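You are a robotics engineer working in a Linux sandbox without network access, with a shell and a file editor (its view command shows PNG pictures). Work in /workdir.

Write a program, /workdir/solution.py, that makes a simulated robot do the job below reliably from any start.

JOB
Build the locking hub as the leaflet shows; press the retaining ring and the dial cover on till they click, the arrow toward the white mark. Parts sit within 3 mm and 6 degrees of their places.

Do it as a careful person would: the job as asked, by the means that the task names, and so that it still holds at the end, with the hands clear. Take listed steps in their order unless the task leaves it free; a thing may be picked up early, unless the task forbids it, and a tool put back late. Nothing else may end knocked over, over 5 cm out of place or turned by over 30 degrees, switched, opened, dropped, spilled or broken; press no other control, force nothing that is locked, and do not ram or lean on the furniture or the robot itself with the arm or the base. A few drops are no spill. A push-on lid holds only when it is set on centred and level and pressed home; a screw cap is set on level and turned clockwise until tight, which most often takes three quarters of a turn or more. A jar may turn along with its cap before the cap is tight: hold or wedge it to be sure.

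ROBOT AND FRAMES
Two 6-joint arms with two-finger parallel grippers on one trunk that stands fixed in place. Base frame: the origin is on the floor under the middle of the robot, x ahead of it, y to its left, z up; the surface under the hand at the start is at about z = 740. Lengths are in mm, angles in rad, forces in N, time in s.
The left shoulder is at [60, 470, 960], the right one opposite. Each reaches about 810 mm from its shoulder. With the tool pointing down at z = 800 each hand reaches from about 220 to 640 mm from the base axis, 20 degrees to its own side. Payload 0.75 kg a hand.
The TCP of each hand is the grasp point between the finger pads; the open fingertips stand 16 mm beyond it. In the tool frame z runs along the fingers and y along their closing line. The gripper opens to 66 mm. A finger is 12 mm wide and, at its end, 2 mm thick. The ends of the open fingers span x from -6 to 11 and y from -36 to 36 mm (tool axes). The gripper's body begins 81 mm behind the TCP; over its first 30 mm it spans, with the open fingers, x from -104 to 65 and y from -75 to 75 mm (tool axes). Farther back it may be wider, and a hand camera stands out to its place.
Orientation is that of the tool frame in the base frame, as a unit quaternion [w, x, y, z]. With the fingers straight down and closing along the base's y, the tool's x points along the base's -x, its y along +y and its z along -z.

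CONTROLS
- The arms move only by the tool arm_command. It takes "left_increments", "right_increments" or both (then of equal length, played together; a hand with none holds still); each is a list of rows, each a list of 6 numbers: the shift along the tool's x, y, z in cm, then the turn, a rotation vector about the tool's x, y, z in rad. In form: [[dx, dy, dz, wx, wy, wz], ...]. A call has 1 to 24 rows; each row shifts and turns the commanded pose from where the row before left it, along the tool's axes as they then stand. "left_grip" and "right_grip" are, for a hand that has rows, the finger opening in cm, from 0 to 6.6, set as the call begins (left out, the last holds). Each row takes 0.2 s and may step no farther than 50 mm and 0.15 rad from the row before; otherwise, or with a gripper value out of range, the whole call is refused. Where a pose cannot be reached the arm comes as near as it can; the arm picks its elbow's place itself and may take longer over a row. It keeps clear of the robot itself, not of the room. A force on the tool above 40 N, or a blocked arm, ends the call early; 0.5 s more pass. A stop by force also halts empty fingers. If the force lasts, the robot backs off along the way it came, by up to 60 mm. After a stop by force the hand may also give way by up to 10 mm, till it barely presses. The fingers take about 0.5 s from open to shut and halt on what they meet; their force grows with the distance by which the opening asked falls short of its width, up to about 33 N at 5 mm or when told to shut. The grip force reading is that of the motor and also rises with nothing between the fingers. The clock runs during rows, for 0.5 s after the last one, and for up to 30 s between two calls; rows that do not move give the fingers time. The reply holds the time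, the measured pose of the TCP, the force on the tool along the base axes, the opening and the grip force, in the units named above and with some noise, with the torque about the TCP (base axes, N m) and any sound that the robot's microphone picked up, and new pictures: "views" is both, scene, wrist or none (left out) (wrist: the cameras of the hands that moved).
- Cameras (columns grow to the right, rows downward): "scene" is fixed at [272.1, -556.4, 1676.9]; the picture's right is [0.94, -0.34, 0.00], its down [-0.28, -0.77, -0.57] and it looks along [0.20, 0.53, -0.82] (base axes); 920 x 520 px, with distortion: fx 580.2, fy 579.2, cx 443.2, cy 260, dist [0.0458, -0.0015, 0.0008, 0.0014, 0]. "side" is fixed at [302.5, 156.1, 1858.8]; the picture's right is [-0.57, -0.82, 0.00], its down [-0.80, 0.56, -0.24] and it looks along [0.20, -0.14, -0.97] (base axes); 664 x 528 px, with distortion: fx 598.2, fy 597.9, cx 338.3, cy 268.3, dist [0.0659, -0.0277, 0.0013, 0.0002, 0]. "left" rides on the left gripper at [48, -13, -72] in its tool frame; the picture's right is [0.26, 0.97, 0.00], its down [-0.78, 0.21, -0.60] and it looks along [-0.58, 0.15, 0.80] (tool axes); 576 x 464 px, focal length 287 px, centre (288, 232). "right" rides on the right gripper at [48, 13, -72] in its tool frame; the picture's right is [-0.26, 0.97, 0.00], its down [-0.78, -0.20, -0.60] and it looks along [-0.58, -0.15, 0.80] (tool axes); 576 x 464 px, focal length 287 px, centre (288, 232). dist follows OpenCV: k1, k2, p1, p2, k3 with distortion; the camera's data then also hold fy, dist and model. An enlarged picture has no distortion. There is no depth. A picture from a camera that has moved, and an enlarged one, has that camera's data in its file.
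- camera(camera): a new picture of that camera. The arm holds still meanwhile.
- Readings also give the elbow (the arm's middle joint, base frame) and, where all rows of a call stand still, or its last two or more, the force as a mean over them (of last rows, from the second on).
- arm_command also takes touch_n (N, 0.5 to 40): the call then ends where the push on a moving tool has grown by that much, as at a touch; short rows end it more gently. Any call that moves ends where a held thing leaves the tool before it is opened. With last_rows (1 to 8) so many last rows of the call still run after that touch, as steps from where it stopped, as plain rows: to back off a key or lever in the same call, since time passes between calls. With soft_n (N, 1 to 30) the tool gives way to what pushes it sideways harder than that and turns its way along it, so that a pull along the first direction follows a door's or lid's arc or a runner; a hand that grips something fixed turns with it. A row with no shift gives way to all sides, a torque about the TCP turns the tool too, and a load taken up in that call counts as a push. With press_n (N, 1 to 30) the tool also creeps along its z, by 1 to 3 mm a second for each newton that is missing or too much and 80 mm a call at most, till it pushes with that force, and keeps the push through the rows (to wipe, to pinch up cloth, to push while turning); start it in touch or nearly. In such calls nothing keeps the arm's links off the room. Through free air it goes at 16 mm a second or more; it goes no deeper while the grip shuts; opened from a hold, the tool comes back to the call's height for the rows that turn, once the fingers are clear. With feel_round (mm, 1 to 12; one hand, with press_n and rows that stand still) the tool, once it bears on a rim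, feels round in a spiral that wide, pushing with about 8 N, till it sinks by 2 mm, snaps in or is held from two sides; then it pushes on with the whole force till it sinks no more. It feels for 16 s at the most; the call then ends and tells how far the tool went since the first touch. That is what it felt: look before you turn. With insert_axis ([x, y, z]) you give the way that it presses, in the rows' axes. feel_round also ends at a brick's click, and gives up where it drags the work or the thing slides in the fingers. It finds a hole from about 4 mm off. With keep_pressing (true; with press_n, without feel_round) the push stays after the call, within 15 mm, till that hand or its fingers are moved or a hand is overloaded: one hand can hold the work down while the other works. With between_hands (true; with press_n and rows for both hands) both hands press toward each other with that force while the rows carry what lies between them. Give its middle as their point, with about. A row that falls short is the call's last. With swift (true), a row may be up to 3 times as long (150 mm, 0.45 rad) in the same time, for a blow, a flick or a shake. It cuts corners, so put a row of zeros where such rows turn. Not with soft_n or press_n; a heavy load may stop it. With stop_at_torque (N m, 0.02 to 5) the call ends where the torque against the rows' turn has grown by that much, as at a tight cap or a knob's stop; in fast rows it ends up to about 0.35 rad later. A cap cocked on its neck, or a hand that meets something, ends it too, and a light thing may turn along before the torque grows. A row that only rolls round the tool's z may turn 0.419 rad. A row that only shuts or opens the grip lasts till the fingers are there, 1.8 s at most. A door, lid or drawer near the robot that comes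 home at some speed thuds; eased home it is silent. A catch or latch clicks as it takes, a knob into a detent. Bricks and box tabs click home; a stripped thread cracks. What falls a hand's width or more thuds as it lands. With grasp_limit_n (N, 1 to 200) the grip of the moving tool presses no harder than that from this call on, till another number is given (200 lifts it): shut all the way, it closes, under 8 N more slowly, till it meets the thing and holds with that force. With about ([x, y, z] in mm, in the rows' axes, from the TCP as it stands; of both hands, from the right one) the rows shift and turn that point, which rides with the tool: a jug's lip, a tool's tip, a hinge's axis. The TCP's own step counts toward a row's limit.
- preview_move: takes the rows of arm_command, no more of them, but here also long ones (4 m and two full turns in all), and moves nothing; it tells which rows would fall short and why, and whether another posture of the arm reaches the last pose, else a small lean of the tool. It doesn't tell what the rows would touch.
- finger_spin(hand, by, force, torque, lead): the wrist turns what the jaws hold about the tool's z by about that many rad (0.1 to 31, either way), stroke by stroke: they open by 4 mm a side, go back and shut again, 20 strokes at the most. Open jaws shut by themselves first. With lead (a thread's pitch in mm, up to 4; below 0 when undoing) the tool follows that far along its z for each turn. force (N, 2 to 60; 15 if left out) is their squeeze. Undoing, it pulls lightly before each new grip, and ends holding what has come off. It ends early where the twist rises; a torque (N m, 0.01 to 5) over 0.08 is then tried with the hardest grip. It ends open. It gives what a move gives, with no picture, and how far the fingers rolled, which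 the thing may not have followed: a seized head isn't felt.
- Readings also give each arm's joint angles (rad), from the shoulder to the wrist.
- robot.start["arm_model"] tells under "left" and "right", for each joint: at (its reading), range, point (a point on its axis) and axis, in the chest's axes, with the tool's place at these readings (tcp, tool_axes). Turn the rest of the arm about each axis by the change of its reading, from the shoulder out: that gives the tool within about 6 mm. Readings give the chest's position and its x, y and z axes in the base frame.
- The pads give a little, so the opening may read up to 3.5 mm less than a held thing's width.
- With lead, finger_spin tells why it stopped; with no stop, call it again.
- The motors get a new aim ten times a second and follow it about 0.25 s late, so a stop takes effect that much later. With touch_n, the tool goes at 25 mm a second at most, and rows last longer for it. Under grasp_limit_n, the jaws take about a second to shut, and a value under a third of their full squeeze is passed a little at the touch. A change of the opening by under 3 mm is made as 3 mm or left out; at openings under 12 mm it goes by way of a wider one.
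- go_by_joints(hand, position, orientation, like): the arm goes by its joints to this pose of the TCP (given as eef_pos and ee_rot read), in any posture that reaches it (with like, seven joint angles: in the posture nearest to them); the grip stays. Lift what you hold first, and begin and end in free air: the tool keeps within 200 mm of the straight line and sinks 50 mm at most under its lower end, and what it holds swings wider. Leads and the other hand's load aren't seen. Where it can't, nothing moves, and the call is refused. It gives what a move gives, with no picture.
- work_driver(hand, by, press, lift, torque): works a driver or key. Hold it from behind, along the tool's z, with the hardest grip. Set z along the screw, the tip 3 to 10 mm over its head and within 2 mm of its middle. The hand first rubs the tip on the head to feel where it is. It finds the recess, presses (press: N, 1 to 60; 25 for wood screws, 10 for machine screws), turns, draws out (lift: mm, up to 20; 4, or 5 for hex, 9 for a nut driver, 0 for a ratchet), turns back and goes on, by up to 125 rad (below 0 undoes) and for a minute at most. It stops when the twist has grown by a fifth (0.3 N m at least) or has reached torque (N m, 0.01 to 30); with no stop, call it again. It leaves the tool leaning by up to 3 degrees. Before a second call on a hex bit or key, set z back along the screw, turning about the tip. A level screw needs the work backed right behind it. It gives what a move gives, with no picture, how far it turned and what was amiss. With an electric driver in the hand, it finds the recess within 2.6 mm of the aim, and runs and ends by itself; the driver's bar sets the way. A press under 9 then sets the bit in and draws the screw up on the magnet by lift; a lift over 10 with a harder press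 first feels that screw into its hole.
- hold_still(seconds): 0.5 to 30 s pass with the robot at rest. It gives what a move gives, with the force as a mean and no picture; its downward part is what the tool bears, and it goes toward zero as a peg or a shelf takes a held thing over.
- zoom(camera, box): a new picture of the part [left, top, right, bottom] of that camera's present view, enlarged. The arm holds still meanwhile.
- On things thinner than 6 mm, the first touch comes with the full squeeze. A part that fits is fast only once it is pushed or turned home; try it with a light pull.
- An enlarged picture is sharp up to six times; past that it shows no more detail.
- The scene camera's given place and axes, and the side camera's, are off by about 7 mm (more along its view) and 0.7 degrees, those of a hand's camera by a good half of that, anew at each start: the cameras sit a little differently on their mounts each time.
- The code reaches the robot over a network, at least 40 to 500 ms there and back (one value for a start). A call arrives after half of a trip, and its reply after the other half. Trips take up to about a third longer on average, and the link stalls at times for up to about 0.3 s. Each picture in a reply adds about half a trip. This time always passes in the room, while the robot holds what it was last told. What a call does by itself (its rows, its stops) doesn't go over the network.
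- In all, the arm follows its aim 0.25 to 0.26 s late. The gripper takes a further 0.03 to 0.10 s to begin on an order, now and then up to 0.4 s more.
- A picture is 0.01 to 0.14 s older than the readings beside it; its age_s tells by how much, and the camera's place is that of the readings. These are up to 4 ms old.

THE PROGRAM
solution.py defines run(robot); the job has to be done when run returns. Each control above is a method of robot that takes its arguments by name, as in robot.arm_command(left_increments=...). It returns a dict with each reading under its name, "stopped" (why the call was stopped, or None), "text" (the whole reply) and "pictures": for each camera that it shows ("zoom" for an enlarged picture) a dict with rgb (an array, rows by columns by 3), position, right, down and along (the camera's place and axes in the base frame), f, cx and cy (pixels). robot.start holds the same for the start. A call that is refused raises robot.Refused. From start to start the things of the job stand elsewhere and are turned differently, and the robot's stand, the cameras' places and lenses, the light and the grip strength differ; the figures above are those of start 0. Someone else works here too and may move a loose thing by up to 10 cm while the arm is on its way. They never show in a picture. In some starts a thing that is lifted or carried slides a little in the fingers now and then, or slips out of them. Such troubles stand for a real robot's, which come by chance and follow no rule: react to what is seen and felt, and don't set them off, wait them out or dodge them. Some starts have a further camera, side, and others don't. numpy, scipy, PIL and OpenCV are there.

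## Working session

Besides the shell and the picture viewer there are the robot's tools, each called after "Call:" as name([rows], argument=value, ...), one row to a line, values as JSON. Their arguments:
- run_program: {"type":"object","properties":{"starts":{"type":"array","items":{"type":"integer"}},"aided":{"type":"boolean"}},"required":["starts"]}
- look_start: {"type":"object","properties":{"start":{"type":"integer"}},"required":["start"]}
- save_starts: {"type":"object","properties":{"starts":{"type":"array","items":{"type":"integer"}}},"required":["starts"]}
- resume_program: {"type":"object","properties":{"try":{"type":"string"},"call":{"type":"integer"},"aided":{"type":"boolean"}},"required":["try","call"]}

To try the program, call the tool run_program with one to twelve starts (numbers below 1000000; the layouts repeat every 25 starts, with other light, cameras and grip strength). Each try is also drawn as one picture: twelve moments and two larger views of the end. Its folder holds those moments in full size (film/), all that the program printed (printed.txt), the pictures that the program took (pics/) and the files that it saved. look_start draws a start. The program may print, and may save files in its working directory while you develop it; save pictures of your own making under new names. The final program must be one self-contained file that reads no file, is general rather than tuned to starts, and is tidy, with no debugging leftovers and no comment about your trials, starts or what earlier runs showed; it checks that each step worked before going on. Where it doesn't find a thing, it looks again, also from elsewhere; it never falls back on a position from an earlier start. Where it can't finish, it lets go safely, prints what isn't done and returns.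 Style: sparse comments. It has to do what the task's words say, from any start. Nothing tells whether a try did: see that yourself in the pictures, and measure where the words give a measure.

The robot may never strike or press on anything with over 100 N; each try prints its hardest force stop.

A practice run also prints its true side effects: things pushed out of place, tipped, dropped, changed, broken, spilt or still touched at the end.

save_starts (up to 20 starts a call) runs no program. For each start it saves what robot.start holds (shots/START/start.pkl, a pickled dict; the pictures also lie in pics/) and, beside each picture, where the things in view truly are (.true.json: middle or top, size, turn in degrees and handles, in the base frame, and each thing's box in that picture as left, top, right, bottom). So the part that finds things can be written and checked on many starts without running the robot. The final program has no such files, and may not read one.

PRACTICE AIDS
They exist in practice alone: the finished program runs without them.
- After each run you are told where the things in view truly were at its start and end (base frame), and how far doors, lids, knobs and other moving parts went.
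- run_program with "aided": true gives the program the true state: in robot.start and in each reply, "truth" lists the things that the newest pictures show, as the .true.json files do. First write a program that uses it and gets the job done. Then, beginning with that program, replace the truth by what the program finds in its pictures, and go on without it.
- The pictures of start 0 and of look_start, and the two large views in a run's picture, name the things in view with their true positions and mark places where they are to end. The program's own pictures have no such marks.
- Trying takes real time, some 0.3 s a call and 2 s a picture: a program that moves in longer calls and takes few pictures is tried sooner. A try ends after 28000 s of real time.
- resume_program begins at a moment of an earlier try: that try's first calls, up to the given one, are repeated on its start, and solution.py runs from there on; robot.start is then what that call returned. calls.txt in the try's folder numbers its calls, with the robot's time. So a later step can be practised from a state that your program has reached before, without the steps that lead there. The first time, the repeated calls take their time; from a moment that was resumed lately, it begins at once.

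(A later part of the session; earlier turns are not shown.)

View /workdir/runs/002_start0/pics/001_zoom.png

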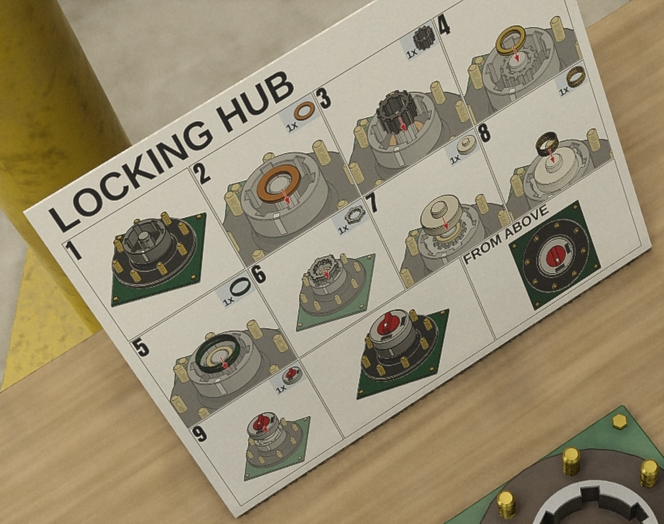

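View /workdir/runs/002_start0/pics/009_zoom.png

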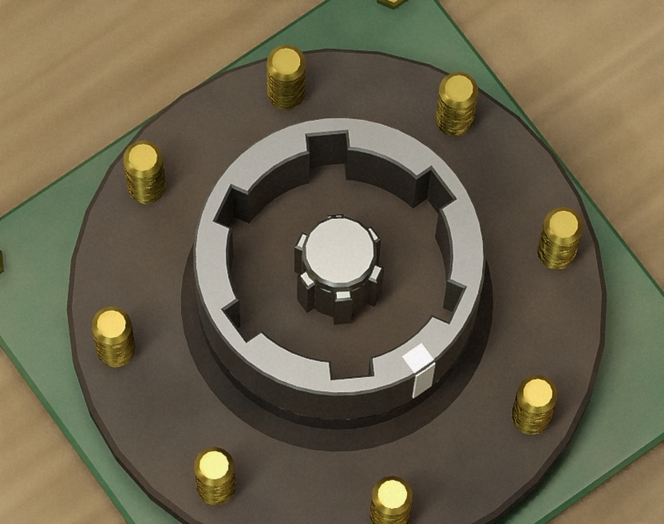

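View /workdir/runs/002_start0/pics/011_zoom.png

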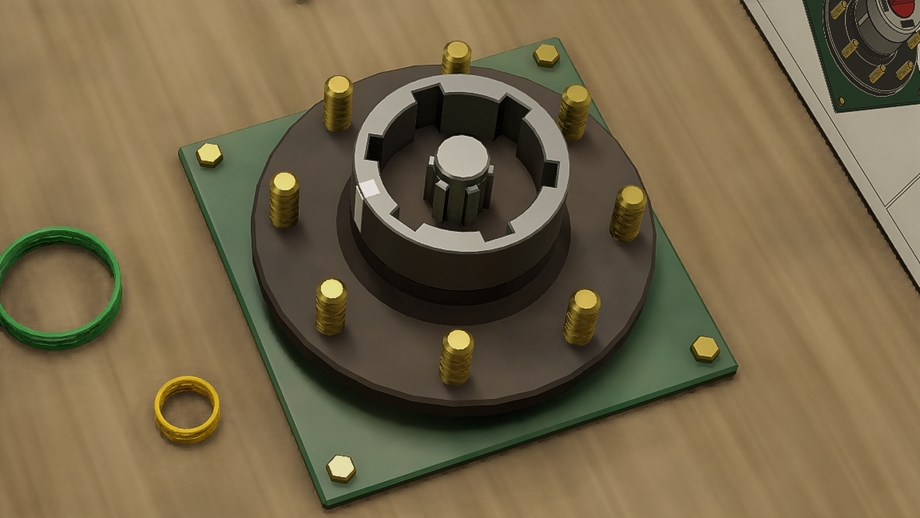

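View /workdir/runs/002_start0/pics/012_zoom.png

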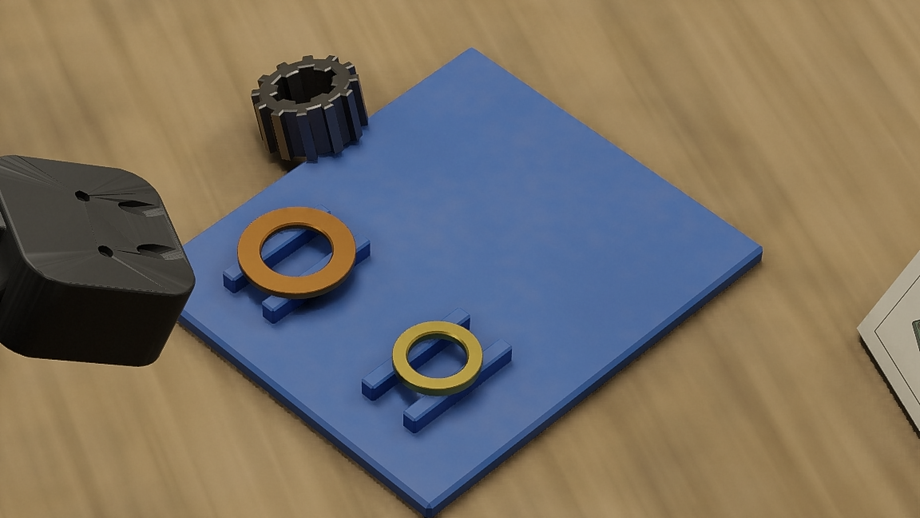

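View /workdir/runs/002_start0/film.png

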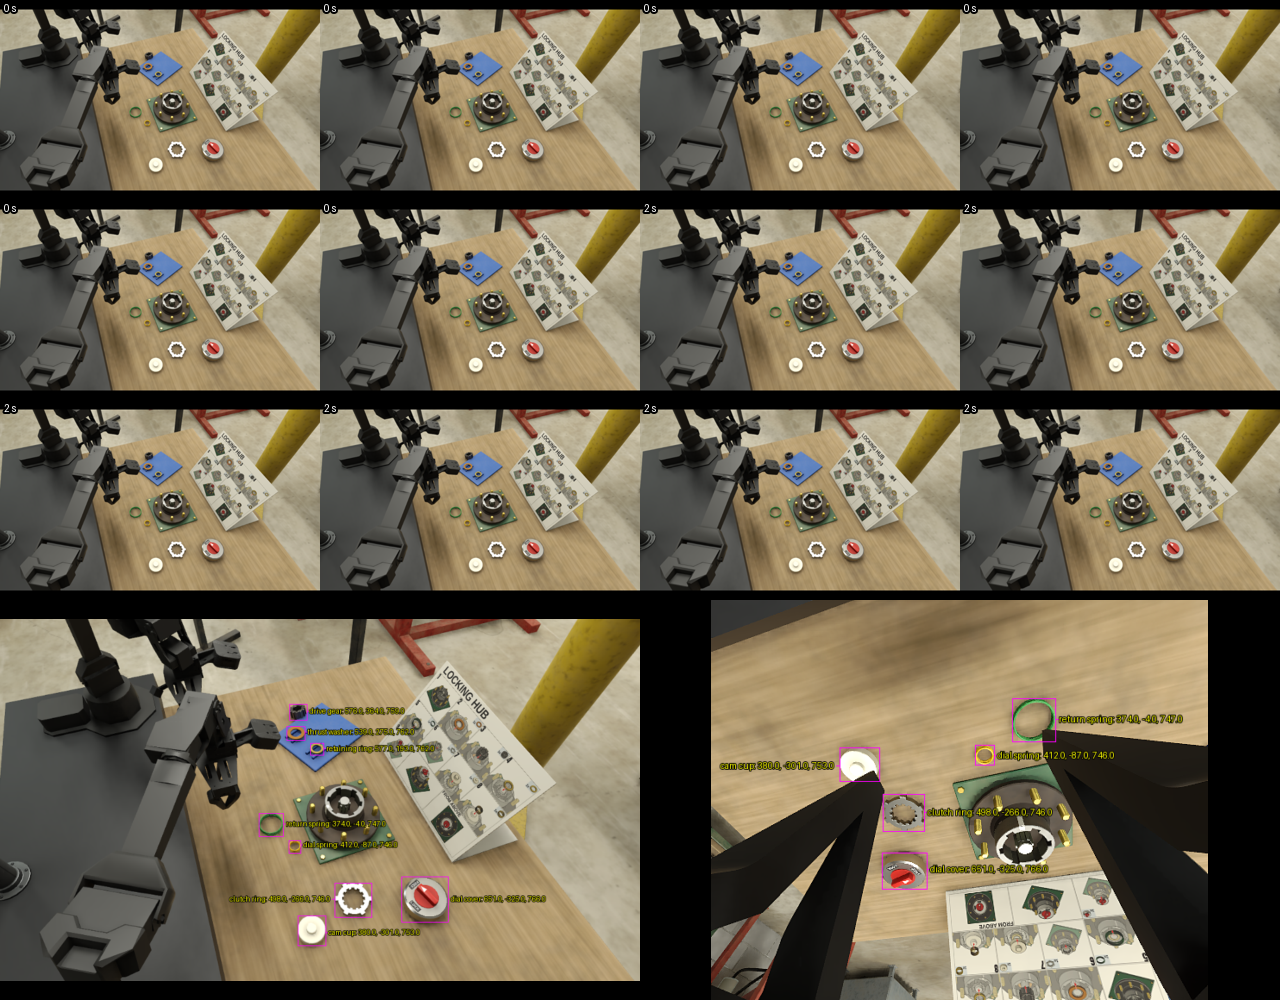

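```bash
cd /workdir; python3 -c "
import cv2,numpy as np
ims=[cv2.imread(f'runs/002_start0/pics/00{i}_zoom.png') for i in range(2,8)]
cv2.imwrite('pics/leaf.png',np.vstack([np.hstack(ims[:3]),np.hstack(ims[3:])]))
ims=[cv2.resize(cv2.imread(f'shots/{i}/pics/000_scene.png'),(640,362)) for i in range(20)]
print([cv2.imread(f'shots/{i}/pics/000_scene.png').shape for i in range(20)])
cv2.imwrite('pics/sc1.png',np.vstack([np.hstack(ims[i:i+3]) for i in (1,4,7)]))
cv2.imwrite('pics/sc2.png',np.vstack([np.hstack(ims[i:i+3]) for i in (10,13,16)]))
"
python3 - <<'EOF'
import json,glob,pickle
for s in range(20):
    st=pickle.load(open(f'/workdir/shots/{s}/start.pkl','rb'))
    th={}
    for f in glob.glob(f'/workdir/shots/{s}/pics/*.true.json'):
        for t in json.load(open(f))['things']: th[t['name']]=t
    print(s,list(st['pictures']),st['left_eef_pos'],st['right_eef_pos'],st['pictures']['scene']['position'],st['pictures']['scene']['f'], st['chest position'])
    print('   ',' '.join(f"{n.split()[0][:3]}{n.split()[1][:3]}{[int(x) for x in t['centre']]}y{int(t['yaw'])}t{t['tilt']}" for n,t in sorted(th.items())))
    if s<4: print('   ',[(n,t['size']) for n,t in sorted(th.items())])
EOF
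```

```text
[(520, 920, 3), (520, 920, 3), (520, 920, 3), (520, 920, 3), (520, 920, 3), (520, 920, 3), (520, 920, 3), (520, 920, 3), (520, 920, 3), (520, 920, 3), (520, 920, 3), (520, 920, 3), (520, 920, 3), (520, 920, 3), (520, 920, 3), (520, 920, 3), (520, 920, 3), (520, 920, 3), (520, 920, 3), (520, 920, 3)]
0 ['scene', 'right', 'left', 'side'] [268.7, 111.0, 1085.5] [277.9, -83.9, 1058.1] [ 272.1 -556.4 1676.9] 580.2 [-0.0, -0.1, 960.0]
    camcup[380, -301, 753]y-125t0 clurin[498, -266, 746]y100t0 diacov[651, -325, 766]y-162t0 diaspr[412, -87, 746]y-127t0 drigea[576, 364, 759]y-170t16 retrin[577, 193, 762]y-65t0 retspr[374, -4, 747]y-129t0 thrwas[539, 275, 762]y-65t0
    [('cam cup', [62.0, 62.0, 26.0]), ('clutch ring', [85.0, 79.0, 12.0]), ('dial cover', [100.0, 100.0, 52.0]), ('dial spring', [30.0, 30.0, 12.0]), ('drive gear', [51.0, 51.0, 26.0]), ('retaining ring', [40.0, 40.0, 5.0]), ('return spring', [63.0, 63.0, 14.0]), ('thrust washer', [54.0, 54.0, 4.0])]
1 ['scene', 'right', 'left', 'side'] [331.1, 124.7, 990.2] [269.6, -107.6, 1068.3] [ 282.8 -817.7 1536.1] 593.1 [0.1, -0.0, 960.0]
    camcup[333, -391, 753]y-8t0 clurin[640, -363, 746]y-23t0 diacov[617, -504, 766]y25t0 diaspr[414, -241, 746]y-20t0 drigea[413, -60, 753]y-6t0 parboa[562, 127, 750]y-122t0 retrin[491, 117, 762]y-122t0 retspr[602, 124, 757]y-60t0 thrwas[538, 194, 762]y-122t0
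    [('cam cup', [62.0, 62.0, 26.0]), ('clutch ring', [85.0, 79.0, 12.0]), ('dial cover', [100.0, 100.0, 52.0]), ('dial spring', [30.0, 30.0, 12.0]), ('drive gear', [51.0, 51.0, 26.0]), ('parts board', [190.0, 220.0, 20.0]), ('retaining ring', [40.0, 40.0, 5.0]), ('return spring', [63.0, 63.0, 14.0]), ('thrust washer', [54.0, 54.0, 4.0])]
2 ['scene', 'right', 'left', 'side'] [342.4, 90.9, 1023.7] [412.4, -264.0, 1028.7] [ 309.1  580.  1419.9] 560.0 [-0.0, 0.1, 960.1]
    camcup[355, -214, 753]y49t0 clurin[590, -312, 746]y-13t0 diacov[537, -441, 766]y73t0 diaspr[453, -337, 746]y101t0 drigea[638, 89, 759]y-133t16 parboa[521, 131, 750]y-111t0 retrin[453, 109, 762]y-111t0 retspr[365, -49, 747]y149t0 thrwas[486, 193, 762]y-111t0
    [('cam cup', [62.0, 62.0, 26.0]), ('clutch ring', [85.0, 79.0, 12.0]), ('dial cover', [100.0, 100.0, 52.0]), ('dial spring', [30.0, 30.0, 12.0]), ('drive gear', [51.0, 51.0, 26.0]), ('parts board', [190.0, 220.0, 20.0]), ('retaining ring', [40.0, 40.0, 5.0]), ('return spring', [63.0, 63.0, 14.0]), ('thrust washer', [54.0, 54.0, 4.0])]
3 ['scene', 'right', 'left', 'side'] [336.7, 108.6, 990.4] [357.3, -217.5, 1020.7] [ 350.6 -907.  1447.8] 624.6 [0.2, 0.0, 960.2]
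    camcup[605, -485, 753]y164t0 clurin[345, -238, 746]y179t0 diacov[405, -434, 766]y-98t0 diaspr[523, -398, 746]y65t0 drigea[406, -128, 753]y116t0 parboa[583, 33, 750]y-83t0 retrin[534, -19, 762]y-83t0 retspr[353, 12, 747]y-168t0 thrwas[523, 71, 762]y-83t0
    [('cam cup', [62.0, 62.0, 26.0]), ('clutch ring', [85.0, 79.0, 12.0]), ('dial cover', [100.0, 100.0, 52.0]), ('dial spring', [30.0, 30.0, 12.0]), ('drive gear', [51.0, 51.0, 26.0]), ('parts board', [190.0, 220.0, 20.0]), ('retaining ring', [40.0, 40.0, 5.0]), ('return spring', [63.0, 63.0, 14.0]), ('thrust washer', [54.0, 54.0, 4.0])]
4 ['scene', 'right', 'left', 'side'] [321.9, 147.0, 1013.2] [343.6, -84.9, 1017.2] [  173.7 -1058.8  1537. ] 698.3 [0.1, 0.0, 960.0]
    camcup[328, -188, 753]y54t0 clurin[522, -273, 746]y-159t0 diacov[701, -312, 766]y91t0 diaspr[324, -343, 746]y118t0 drigea[378, 22, 753]y-101t0 parboa[563, 203, 750]y-87t0 retrin[510, 155, 762]y-87t0 retspr[679, 237, 755]y79t15 thrwas[505, 244, 762]y-87t0
5 ['scene', 'right', 'left', 'side'] [323.6, 143.5, 1029.1] [366.9, -201.7, 1016.2] [-237.5 -751.9 1754.6] 698.3 [0.0, -0.0, 960.0]
    camcup[347, -129, 753]y129t0 clurin[640, -336, 746]y-153t0 diacov[456, -374, 766]y138t0 diaspr[368, -238, 746]y57t0 drigea[662, 199, 761]y129t21 parboa[530, 200, 750]y-65t0 retrin[499, 136, 762]y-65t0 retspr[355, 4, 747]y-169t0 thrwas[461, 218, 762]y-65t0
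6 ['scene', 'right', 'left', 'side'] [344.3, 81.5, 989.3] [311.9, -168.9, 1107.0] [ 139.  -822.5 1373.9] 585.8 [-0.0, -0.1, 959.9]
    camcup[346, -330, 753]y-74t0 clurin[672, -354, 746]y54t0 diacov[508, -371, 766]y-118t0 diaspr[500, -499, 746]y70t0 drigea[496, 215, 763]y-9t0 parboa[486, 129, 750]y-84t0 retrin[436, 79, 762]y-84t0 retspr[404, -171, 747]y-51t0 thrwas[426, 168, 762]y-84t0
7 ['scene', 'right', 'left', 'side'] [325.0, 139.5, 990.4] [326.0, -138.5, 990.3] [ -27.3  670.  2270.9] 698.3 [0.1, -0.0, 960.0]
    camcup[445, -265, 753]y-178t0 clurin[589, -293, 746]y37t0 diacov[550, -443, 766]y157t0 diaspr[326, 29, 746]y-53t0 drigea[406, 143, 760]y2t18 parboa[525, 187, 750]y-87t0 retrin[472, 139, 762]y-87t0 retspr[664, 148, 752]y119t10 thrwas[467, 229, 762]y-87t0
8 ['scene', 'right', 'left', 'side'] [264.8, 119.9, 1070.8] [326.6, -137.0, 990.6] [ 395.2 -888.4 1481.3] 572.3 [-0.1, -0.0, 960.0]
    camcup[393, -466, 753]y-128t0 clurin[377, -158, 746]y-165t0 diacov[591, -362, 766]y81t0 diaspr[373, -271, 746]y61t0 drigea[732, 190, 753]y78t0 parboa[526, 107, 750]y-88t0 retrin[472, 61, 762]y-88t0 retspr[614, 52, 757]y22t0 thrwas[470, 151, 762]y-88t0
9 ['scene', 'right', 'left', 'side'] [286.1, 48.9, 1040.6] [341.9, -241.4, 1058.4] [  -76.  -1334.8  2022.8] 698.3 [0.1, -0.1, 959.9]
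    camcup[410, -404, 753]y-91t0 clurin[548, -384, 746]y79t0 diacov[539, -538, 766]y111t0 diaspr[407, -199, 746]y-136t0 drigea[579, -28, 758]y123t12 parboa[502, 140, 750]y-76t0 retrin[460, 83, 762]y-76t0 retspr[388, -114, 747]y100t0 thrwas[438, 170, 762]y-76t0
10 ['scene', 'right', 'left', 'side'] [342.7, 87.5, 1013.5] [327.8, -260.8, 1094.3] [   57.2 -1055.6  1802. ] 698.3 [-0.0, -0.1, 959.9]
    camcup[342, -462, 753]y-87t0 clurin[563, -380, 746]y17t0 diacov[712, -480, 766]y-80t0 diaspr[496, -294, 746]y77t0 drigea[689, 128, 753]y-64t0 parboa[494, 88, 750]y-97t0 retrin[434, 50, 762]y-97t0 retspr[389, -208, 747]y129t0 thrwas[445, 140, 762]y-97t0
11 ['scene', 'right', 'left', 'side'] [330.3, 129.2, 1045.7] [324.1, -143.3, 1036.7] [  114.7 -1098.9  1522.2] 698.3 [-0.1, 0.2, 959.9]
    camcup[533, -430, 753]y-82t0 clurin[490, -328, 746]y78t0 diacov[680, -347, 766]y169t0 diaspr[710, -210, 746]y-123t0 drigea[341, -167, 753]y-140t0 parboa[538, 134, 750]y-93t0 retrin[480, 92, 762]y-93t0 retspr[522, -12, 747]y73t0 thrwas[485, 182, 762]y-93t0
12 ['scene', 'right', 'left', 'side'] [323.3, 146.2, 1041.3] [311.5, -169.2, 1110.2] [  67.3 -822.4 1400.7] 577.1 [-0.1, 0.1, 960.0]
    camcup[362, -409, 753]y45t0 clurin[347, -291, 746]y97t0 diacov[546, -400, 766]y-42t0 diaspr[420, -531, 746]y83t0 drigea[647, 106, 763]y57t0 parboa[578, 150, 750]y-107t0 retrin[512, 124, 762]y-107t0 retspr[432, 93, 752]y73t10 thrwas[539, 210, 762]y-107t0
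13 ['scene', 'right', 'left', 'side'] [354.0, 9.5, 987.8] [407.0, -291.7, 1046.3] [   20.7 -1122.7  1809.9] 698.3 [0.0, 0.0, 960.0]
    camcup[617, -419, 753]y93t0 clurin[375, -268, 746]y-154t0 diacov[451, -512, 766]y45t0 diaspr[702, -571, 746]y-141t0 drigea[399, 10, 753]y6t0 parboa[580, -10, 750]y-99t0 retrin[519, -46, 762]y-99t0 retspr[315, -147, 747]y-91t0 thrwas[533, 43, 762]y-99t0
14 ['scene', 'right', 'left', 'side'] [325.5, 140.3, 1051.1] [320.3, -726.2, 1066.4] [ 124.   614.7 1860.2] 698.3 [0.0, 0.2, 960.1]
    camcup[255, -245, 753]y-22t0 clurin[512, -378, 746]y142t0 diacov[698, -522, 766]y170t0 diaspr[688, -288, 746]y-147t0 drigea[680, -102, 758]y169t13 parboa[498, 132, 750]y-92t0 retrin[441, 89, 762]y-92t0 retspr[536, 187, 757]y99t0 thrwas[445, 179, 762]y-92t0
15 ['scene', 'right', 'left', 'side'] [356.2, 682.4, 1042.1] [288.2, -205.9, 1118.9] [ 115.1  861.5 1681.8] 514.7 [-0.2, -0.1, 960.1]
    camcup[326, -347, 753]y46t0 clurin[484, -335, 746]y-1t0 diacov[678, -481, 766]y-3t0 diaspr[410, 31, 746]y149t0 drigea[690, 124, 763]y-2t0 retrin[527, 103, 762]y-107t0 retspr[377, -121, 747]y-39t0 thrwas[553, 189, 762]y-107t0
16 ['scene', 'right', 'left', 'side'] [320.2, 151.4, 1013.1] [332.1, -122.5, 989.9] [ 195.4 -795.9 1438.6] 694.0 [-0.0, 0.0, 960.0]
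    camcup[603, -258, 753]y148t0 clurin[500, -296, 746]y-99t0 diacov[640, -419, 766]y-32t0 diaspr[357, -257, 746]y-90t0 drigea[572, 75, 757]y-128t11 parboa[540, 229, 750]y-85t0 retrin[490, 179, 762]y-85t0 retspr[675, 206, 753]y-93t11 thrwas[482, 269, 762]y-85t0
17 ['scene', 'right', 'left', 'side'] [339.4, 101.9, 989.8] [268.4, -110.3, 1065.1] [ 228.2 -814.6 1501.5] 514.5 [0.1, -0.0, 959.9]
    camcup[328, -476, 753]y172t0 clurin[409, -287, 746]y-37t0 diacov[577, -414, 766]y136t0 diaspr[395, -391, 746]y40t0 drigea[740, 210, 753]y14t0 parboa[537, 154, 750]y-127t0 retrin[467, 151, 762]y-127t0 retspr[397, -103, 747]y112t0 thrwas[520, 223, 762]y-127t0
18 ['scene', 'right', 'left', 'side'] [339.9, 100.1, 989.4] [379.2, -175.9, 989.9] [  -78.3 -1429.5  1772.3] 698.3 [-0.0, -0.1, 960.0]
    camcup[339, -375, 753]y83t0 clurin[495, -472, 746]y93t0 diacov[617, -433, 766]y0t0 diaspr[686, -346, 746]y79t0 drigea[609, 247, 763]y-140t0 parboa[572, 168, 750]y-94t0 retrin[515, 126, 762]y-94t0 retspr[398, -9, 747]y6t0 thrwas[520, 216, 762]y-94t0
19 ['scene', 'right', 'left', 'side'] [335.3, 114.8, 989.1] [262.2, -124.8, 1077.7] [ 127.3 -756.9 1554.7] 493.3 [-0.0, -0.2, 960.1]
    camcup[565, -373, 753]y-160t0 clurin[318, -332, 746]y160t0 diacov[314, -478, 766]y20t0 diaspr[444, -310, 746]y-170t0 drigea[499, -36, 759]y-56t15 parboa[550, 110, 750]y-90t0 retrin[495, 65, 762]y-90t0 retspr[544, 278, 747]y-121t0 thrwas[495, 155, 762]y-90t0
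```

View /workdir/pics/leaf.png

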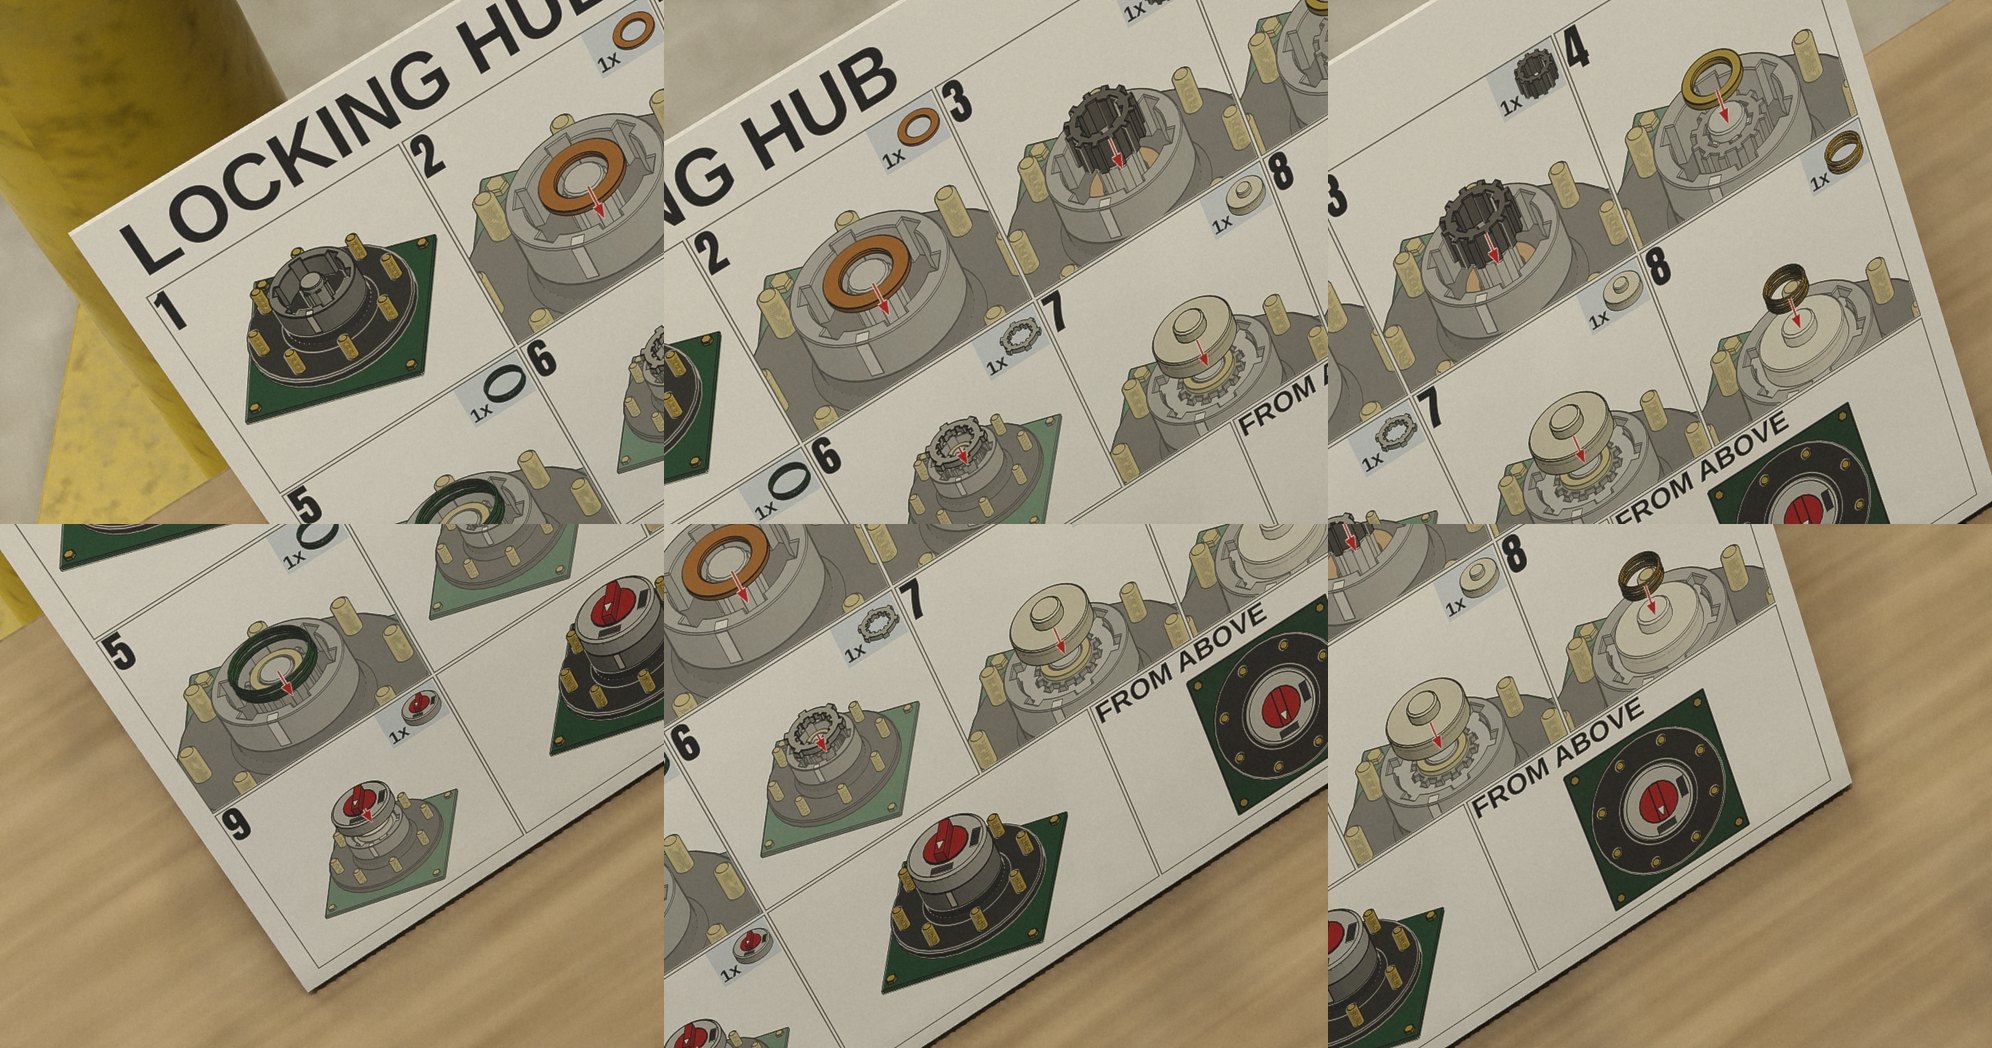

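View /workdir/pics/sc1.png

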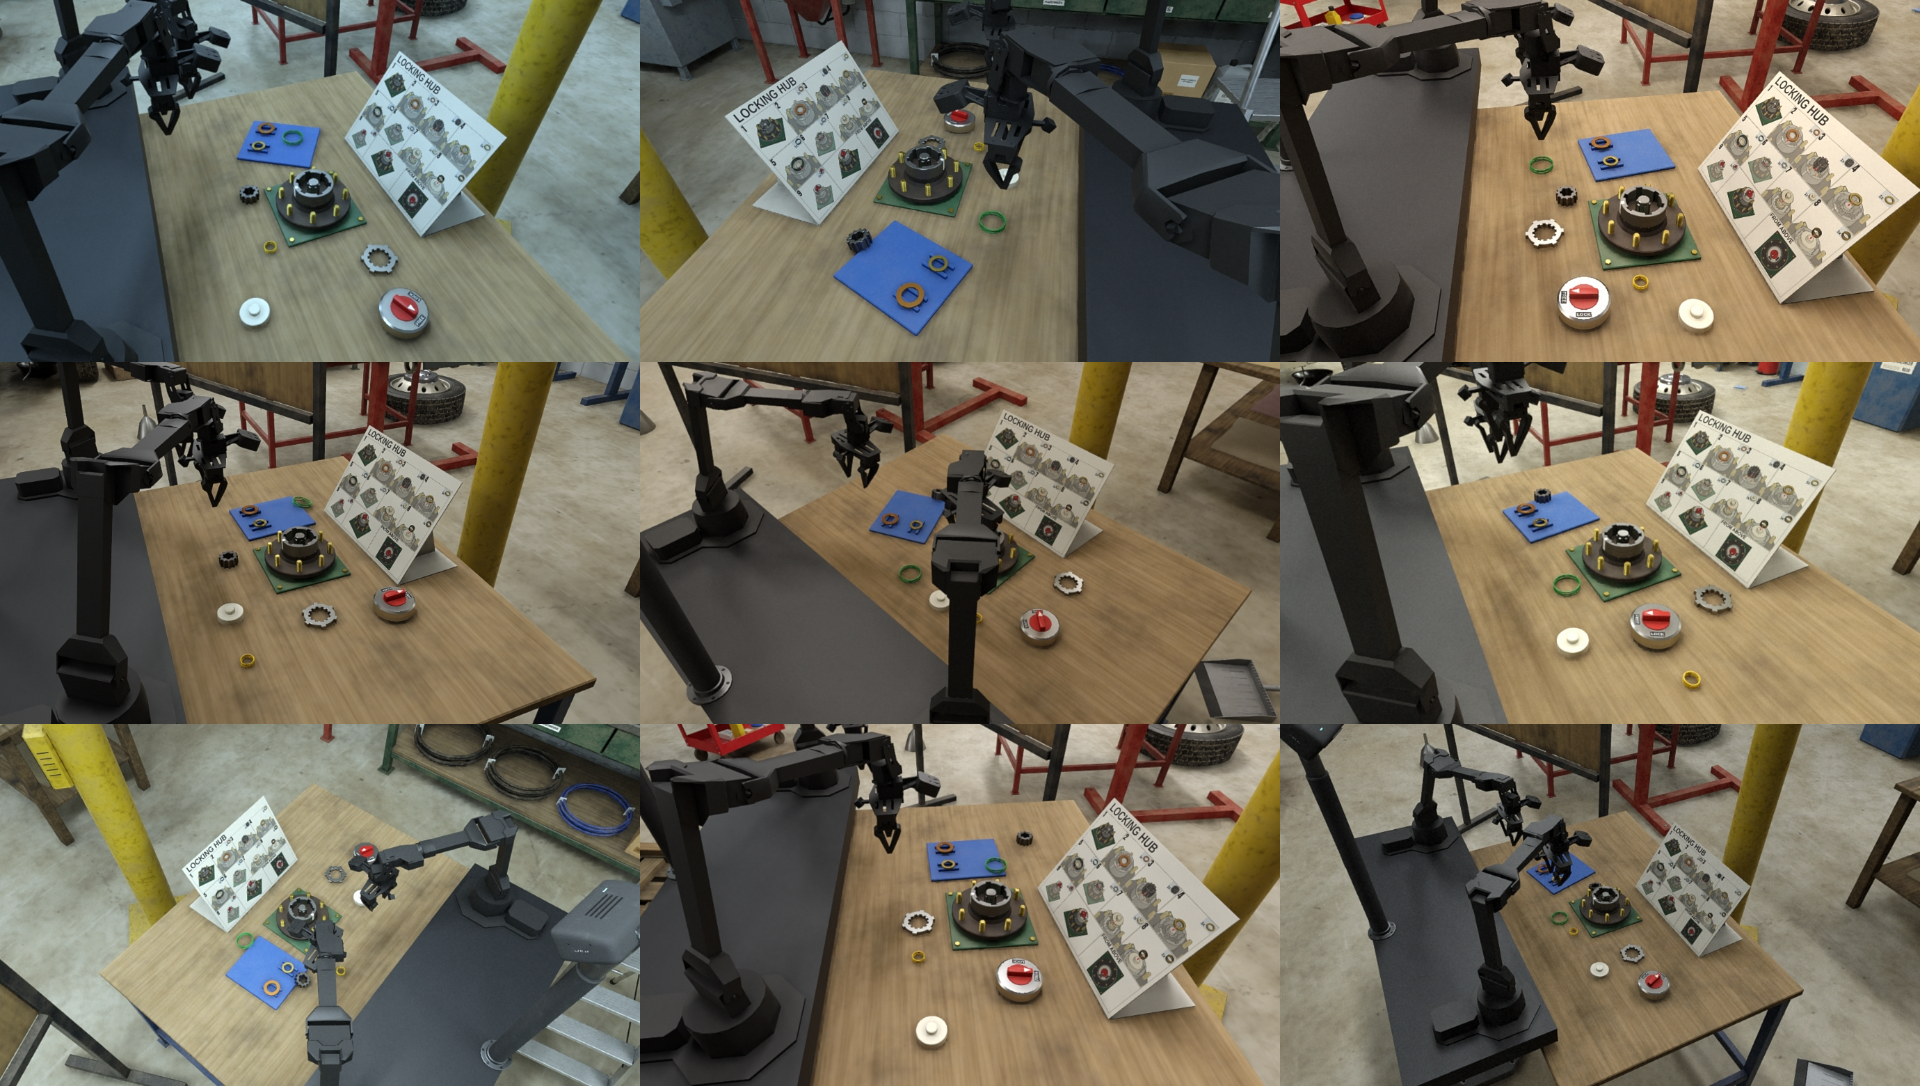

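View /workdir/pics/sc2.png

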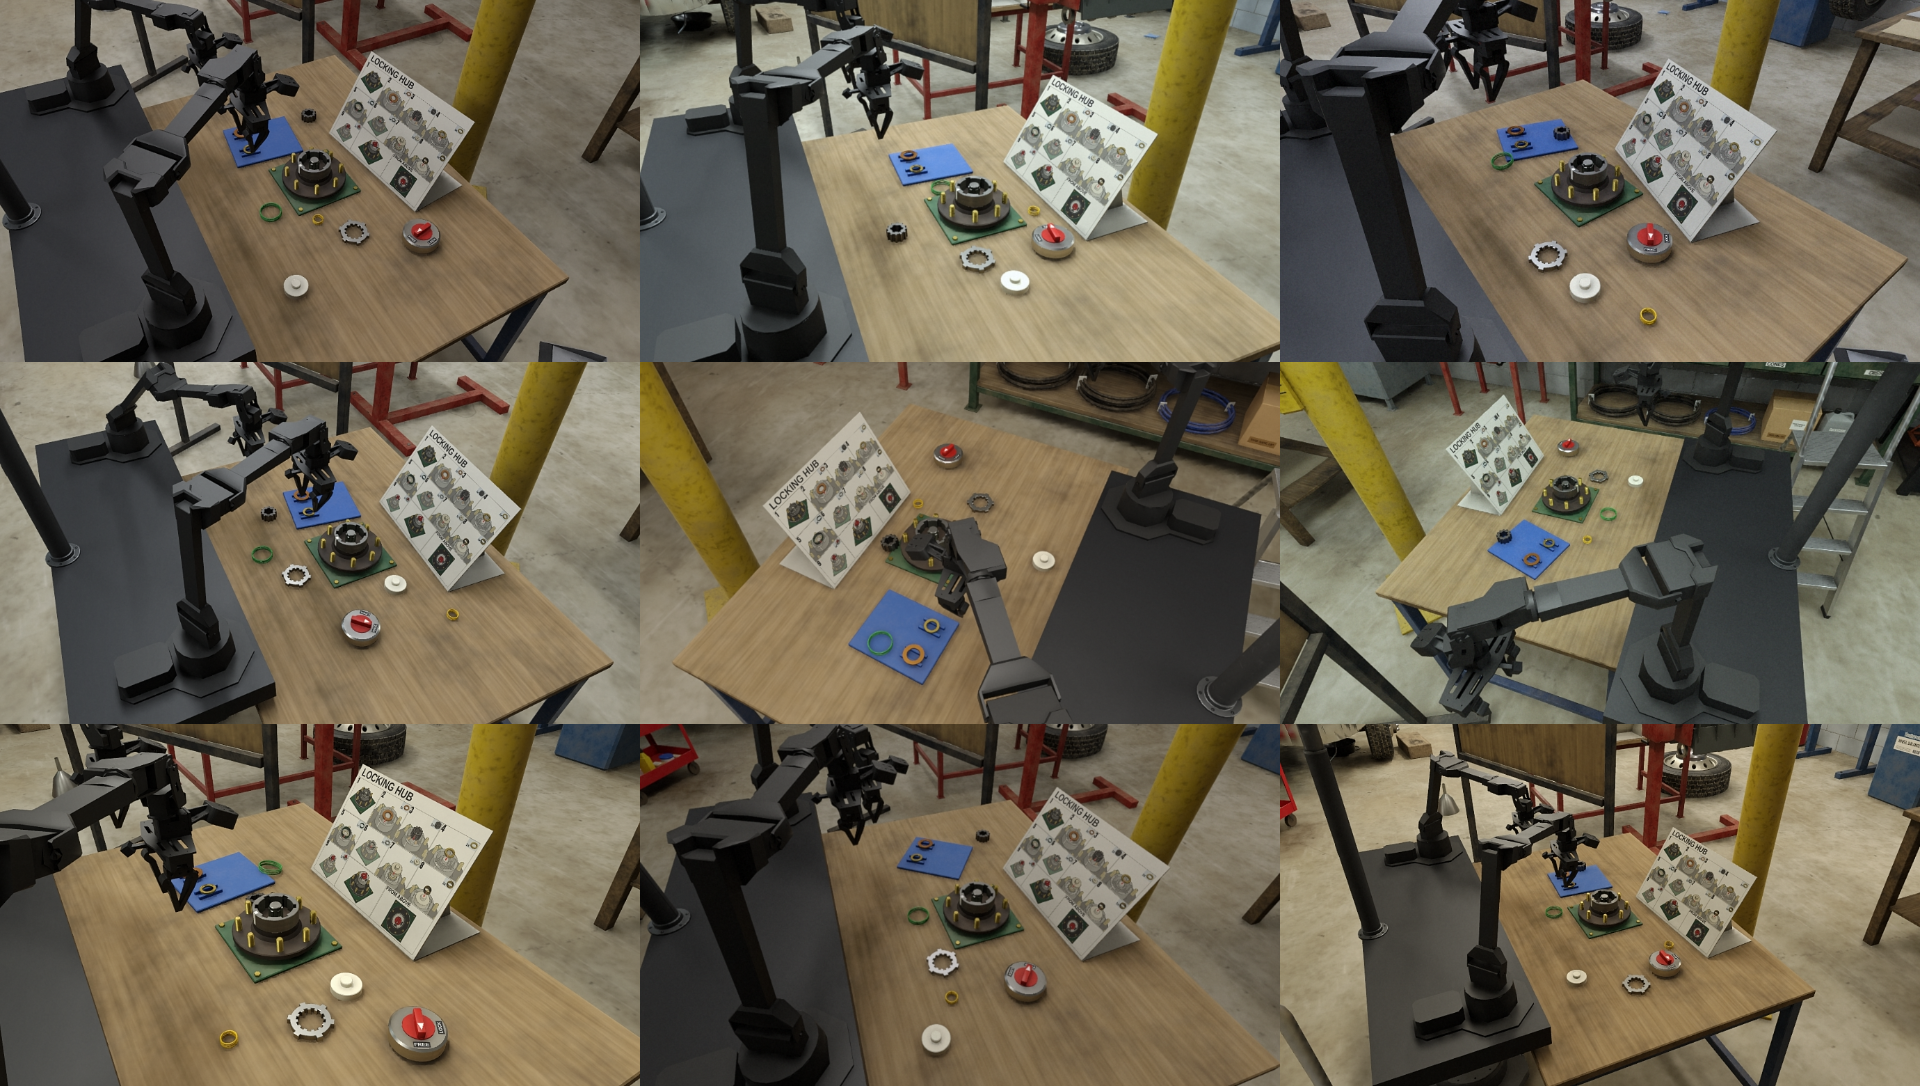

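```bash
cd /workdir; mkdir -p dev; cat > dev/util.py <<'EOF'
import numpy as np, cv2, json, pickle, glob
def loadpic(path):
    p=json.load(open(path.replace('.png','.json')))
    p['rgb']=cv2.imread(path)[:,:,::-1].copy()
    return p
def proj(p,X):
    X=np.asarray(X,float)
    R=np.array([p['right'],p['down'],p['along']],float)
    c=(X-np.array(p['position']))@R.T
    x,y=c[...,0]/c[...,2],c[...,1]/c[...,2]
    if p.get('dist') is not None:
        k1,k2,p1,p2,k3=p['dist']; r2=x*x+y*y; g=1+k1*r2+k2*r2*r2+k3*r2**3
        x,y=x*g+2*p1*x*y+p2*(r2+2*x*x),y*g+p1*(r2+2*y*y)+2*p2*x*y
    return np.stack([p['f']*x+p['cx'],p.get('fy',p['f'])*y+p['cy']],-1)
def ortho(p,z,x0,x1,y0,y1,s):
    xs=np.arange(x1,x0,-s); ys=np.arange(y1,y0,-s)
    X=np.stack(np.broadcast_arrays(xs[:,None],ys[None,:],z),-1)
    uv=proj(p,X).astype(np.float32)
    return cv2.remap(p['rgb'],uv[...,0],uv[...,1],cv2.INTER_LINEAR)
def truth(s):
    th={}
    for f in glob.glob(f'/workdir/shots/{s}/pics/*.true.json'):
        for t in json.load(open(f))['things']: th[t['name']]=t
    return th
def start(s): return pickle.load(open(f'/workdir/shots/{s}/start.pkl','rb'))
EOF
cat > dev/a1.py <<'EOF'
from util import *
ims=[]
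for s in range(20):
    st=start(s); p=st['pictures']['side']
    o=ortho(p,750,200,1000,-650,450,3).copy()
    for x in range(200,1001,100):
        for y in range(-600,451,100):
            cv2.circle(o,(int((450-y)/3),int((1000-x)/3)),1,(255,0,0) if y else (255,255,0),-1)
    for sy in (470,-470):
        for r in (600,750):
            cv2.circle(o,(int((450-sy)/3),int((1000-60)/3)),r//3,(0,255,255),1)
    cv2.putText(o,str(s),(5,20),0,0.7,(255,255,255),2)
    ims.append(o[:,:,::-1]); print(s,p['position'],p['f'],p['rgb'].shape)
cv2.imwrite('../pics/o.png',np.vstack([np.hstack(ims[i:i+5]) for i in range(0,20,5)]))
EOF
cd dev; python3 a1.py
```

```text
0 [ 302.5  156.1 1858.8] 598.2 (528, 664, 3)
1 [ 290.4  -41.8 1813.4] 618.6 (528, 664, 3)
2 [ 283.6 -247.7 1793. ] 631.4 (528, 664, 3)
3 [ 275.7 -165.5 1798.1] 495.1 (528, 664, 3)
4 [ 555.6 -175.2 1801.4] 495.1 (528, 664, 3)
5 [ 277.2 -109.8 1815.1] 593.2 (528, 664, 3)
6 [ 339.3  -47.2 1799.5] 464.8 (528, 664, 3)
7 [ 321.9 -144.9 1807.2] 572.4 (528, 664, 3)
8 [ 284.7 -218.9 1844.5] 612.7 (528, 664, 3)
9 [ 295.9 -204.2 1830.2] 574.3 (528, 664, 3)
10 [ 549.3  -91.9 1869.7] 598.2 (528, 664, 3)
11 [ 353.1 -168.7 1772.4] 534.4 (528, 664, 3)
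12 [ 242.1 -193.8 1818. ] 528.1 (528, 664, 3)
13 [ 255.5 -302.2 1862.7] 595.0 (528, 664, 3)
14 [ 134.7 -350.  2204.4] 706.5 (528, 664, 3)
15 [ 629.6  107.7 2055.5] 706.5 (528, 664, 3)
16 [ 162.2 -476.9 2095.1] 706.5 (528, 664, 3)
17 [ 289.1   65.  1823. ] 530.5 (528, 664, 3)
18 [ 305.6 -231.2 1813.5] 556.9 (528, 664, 3)
19 [ 229.1 -198.8 1850.9] 484.1 (528, 664, 3)
```

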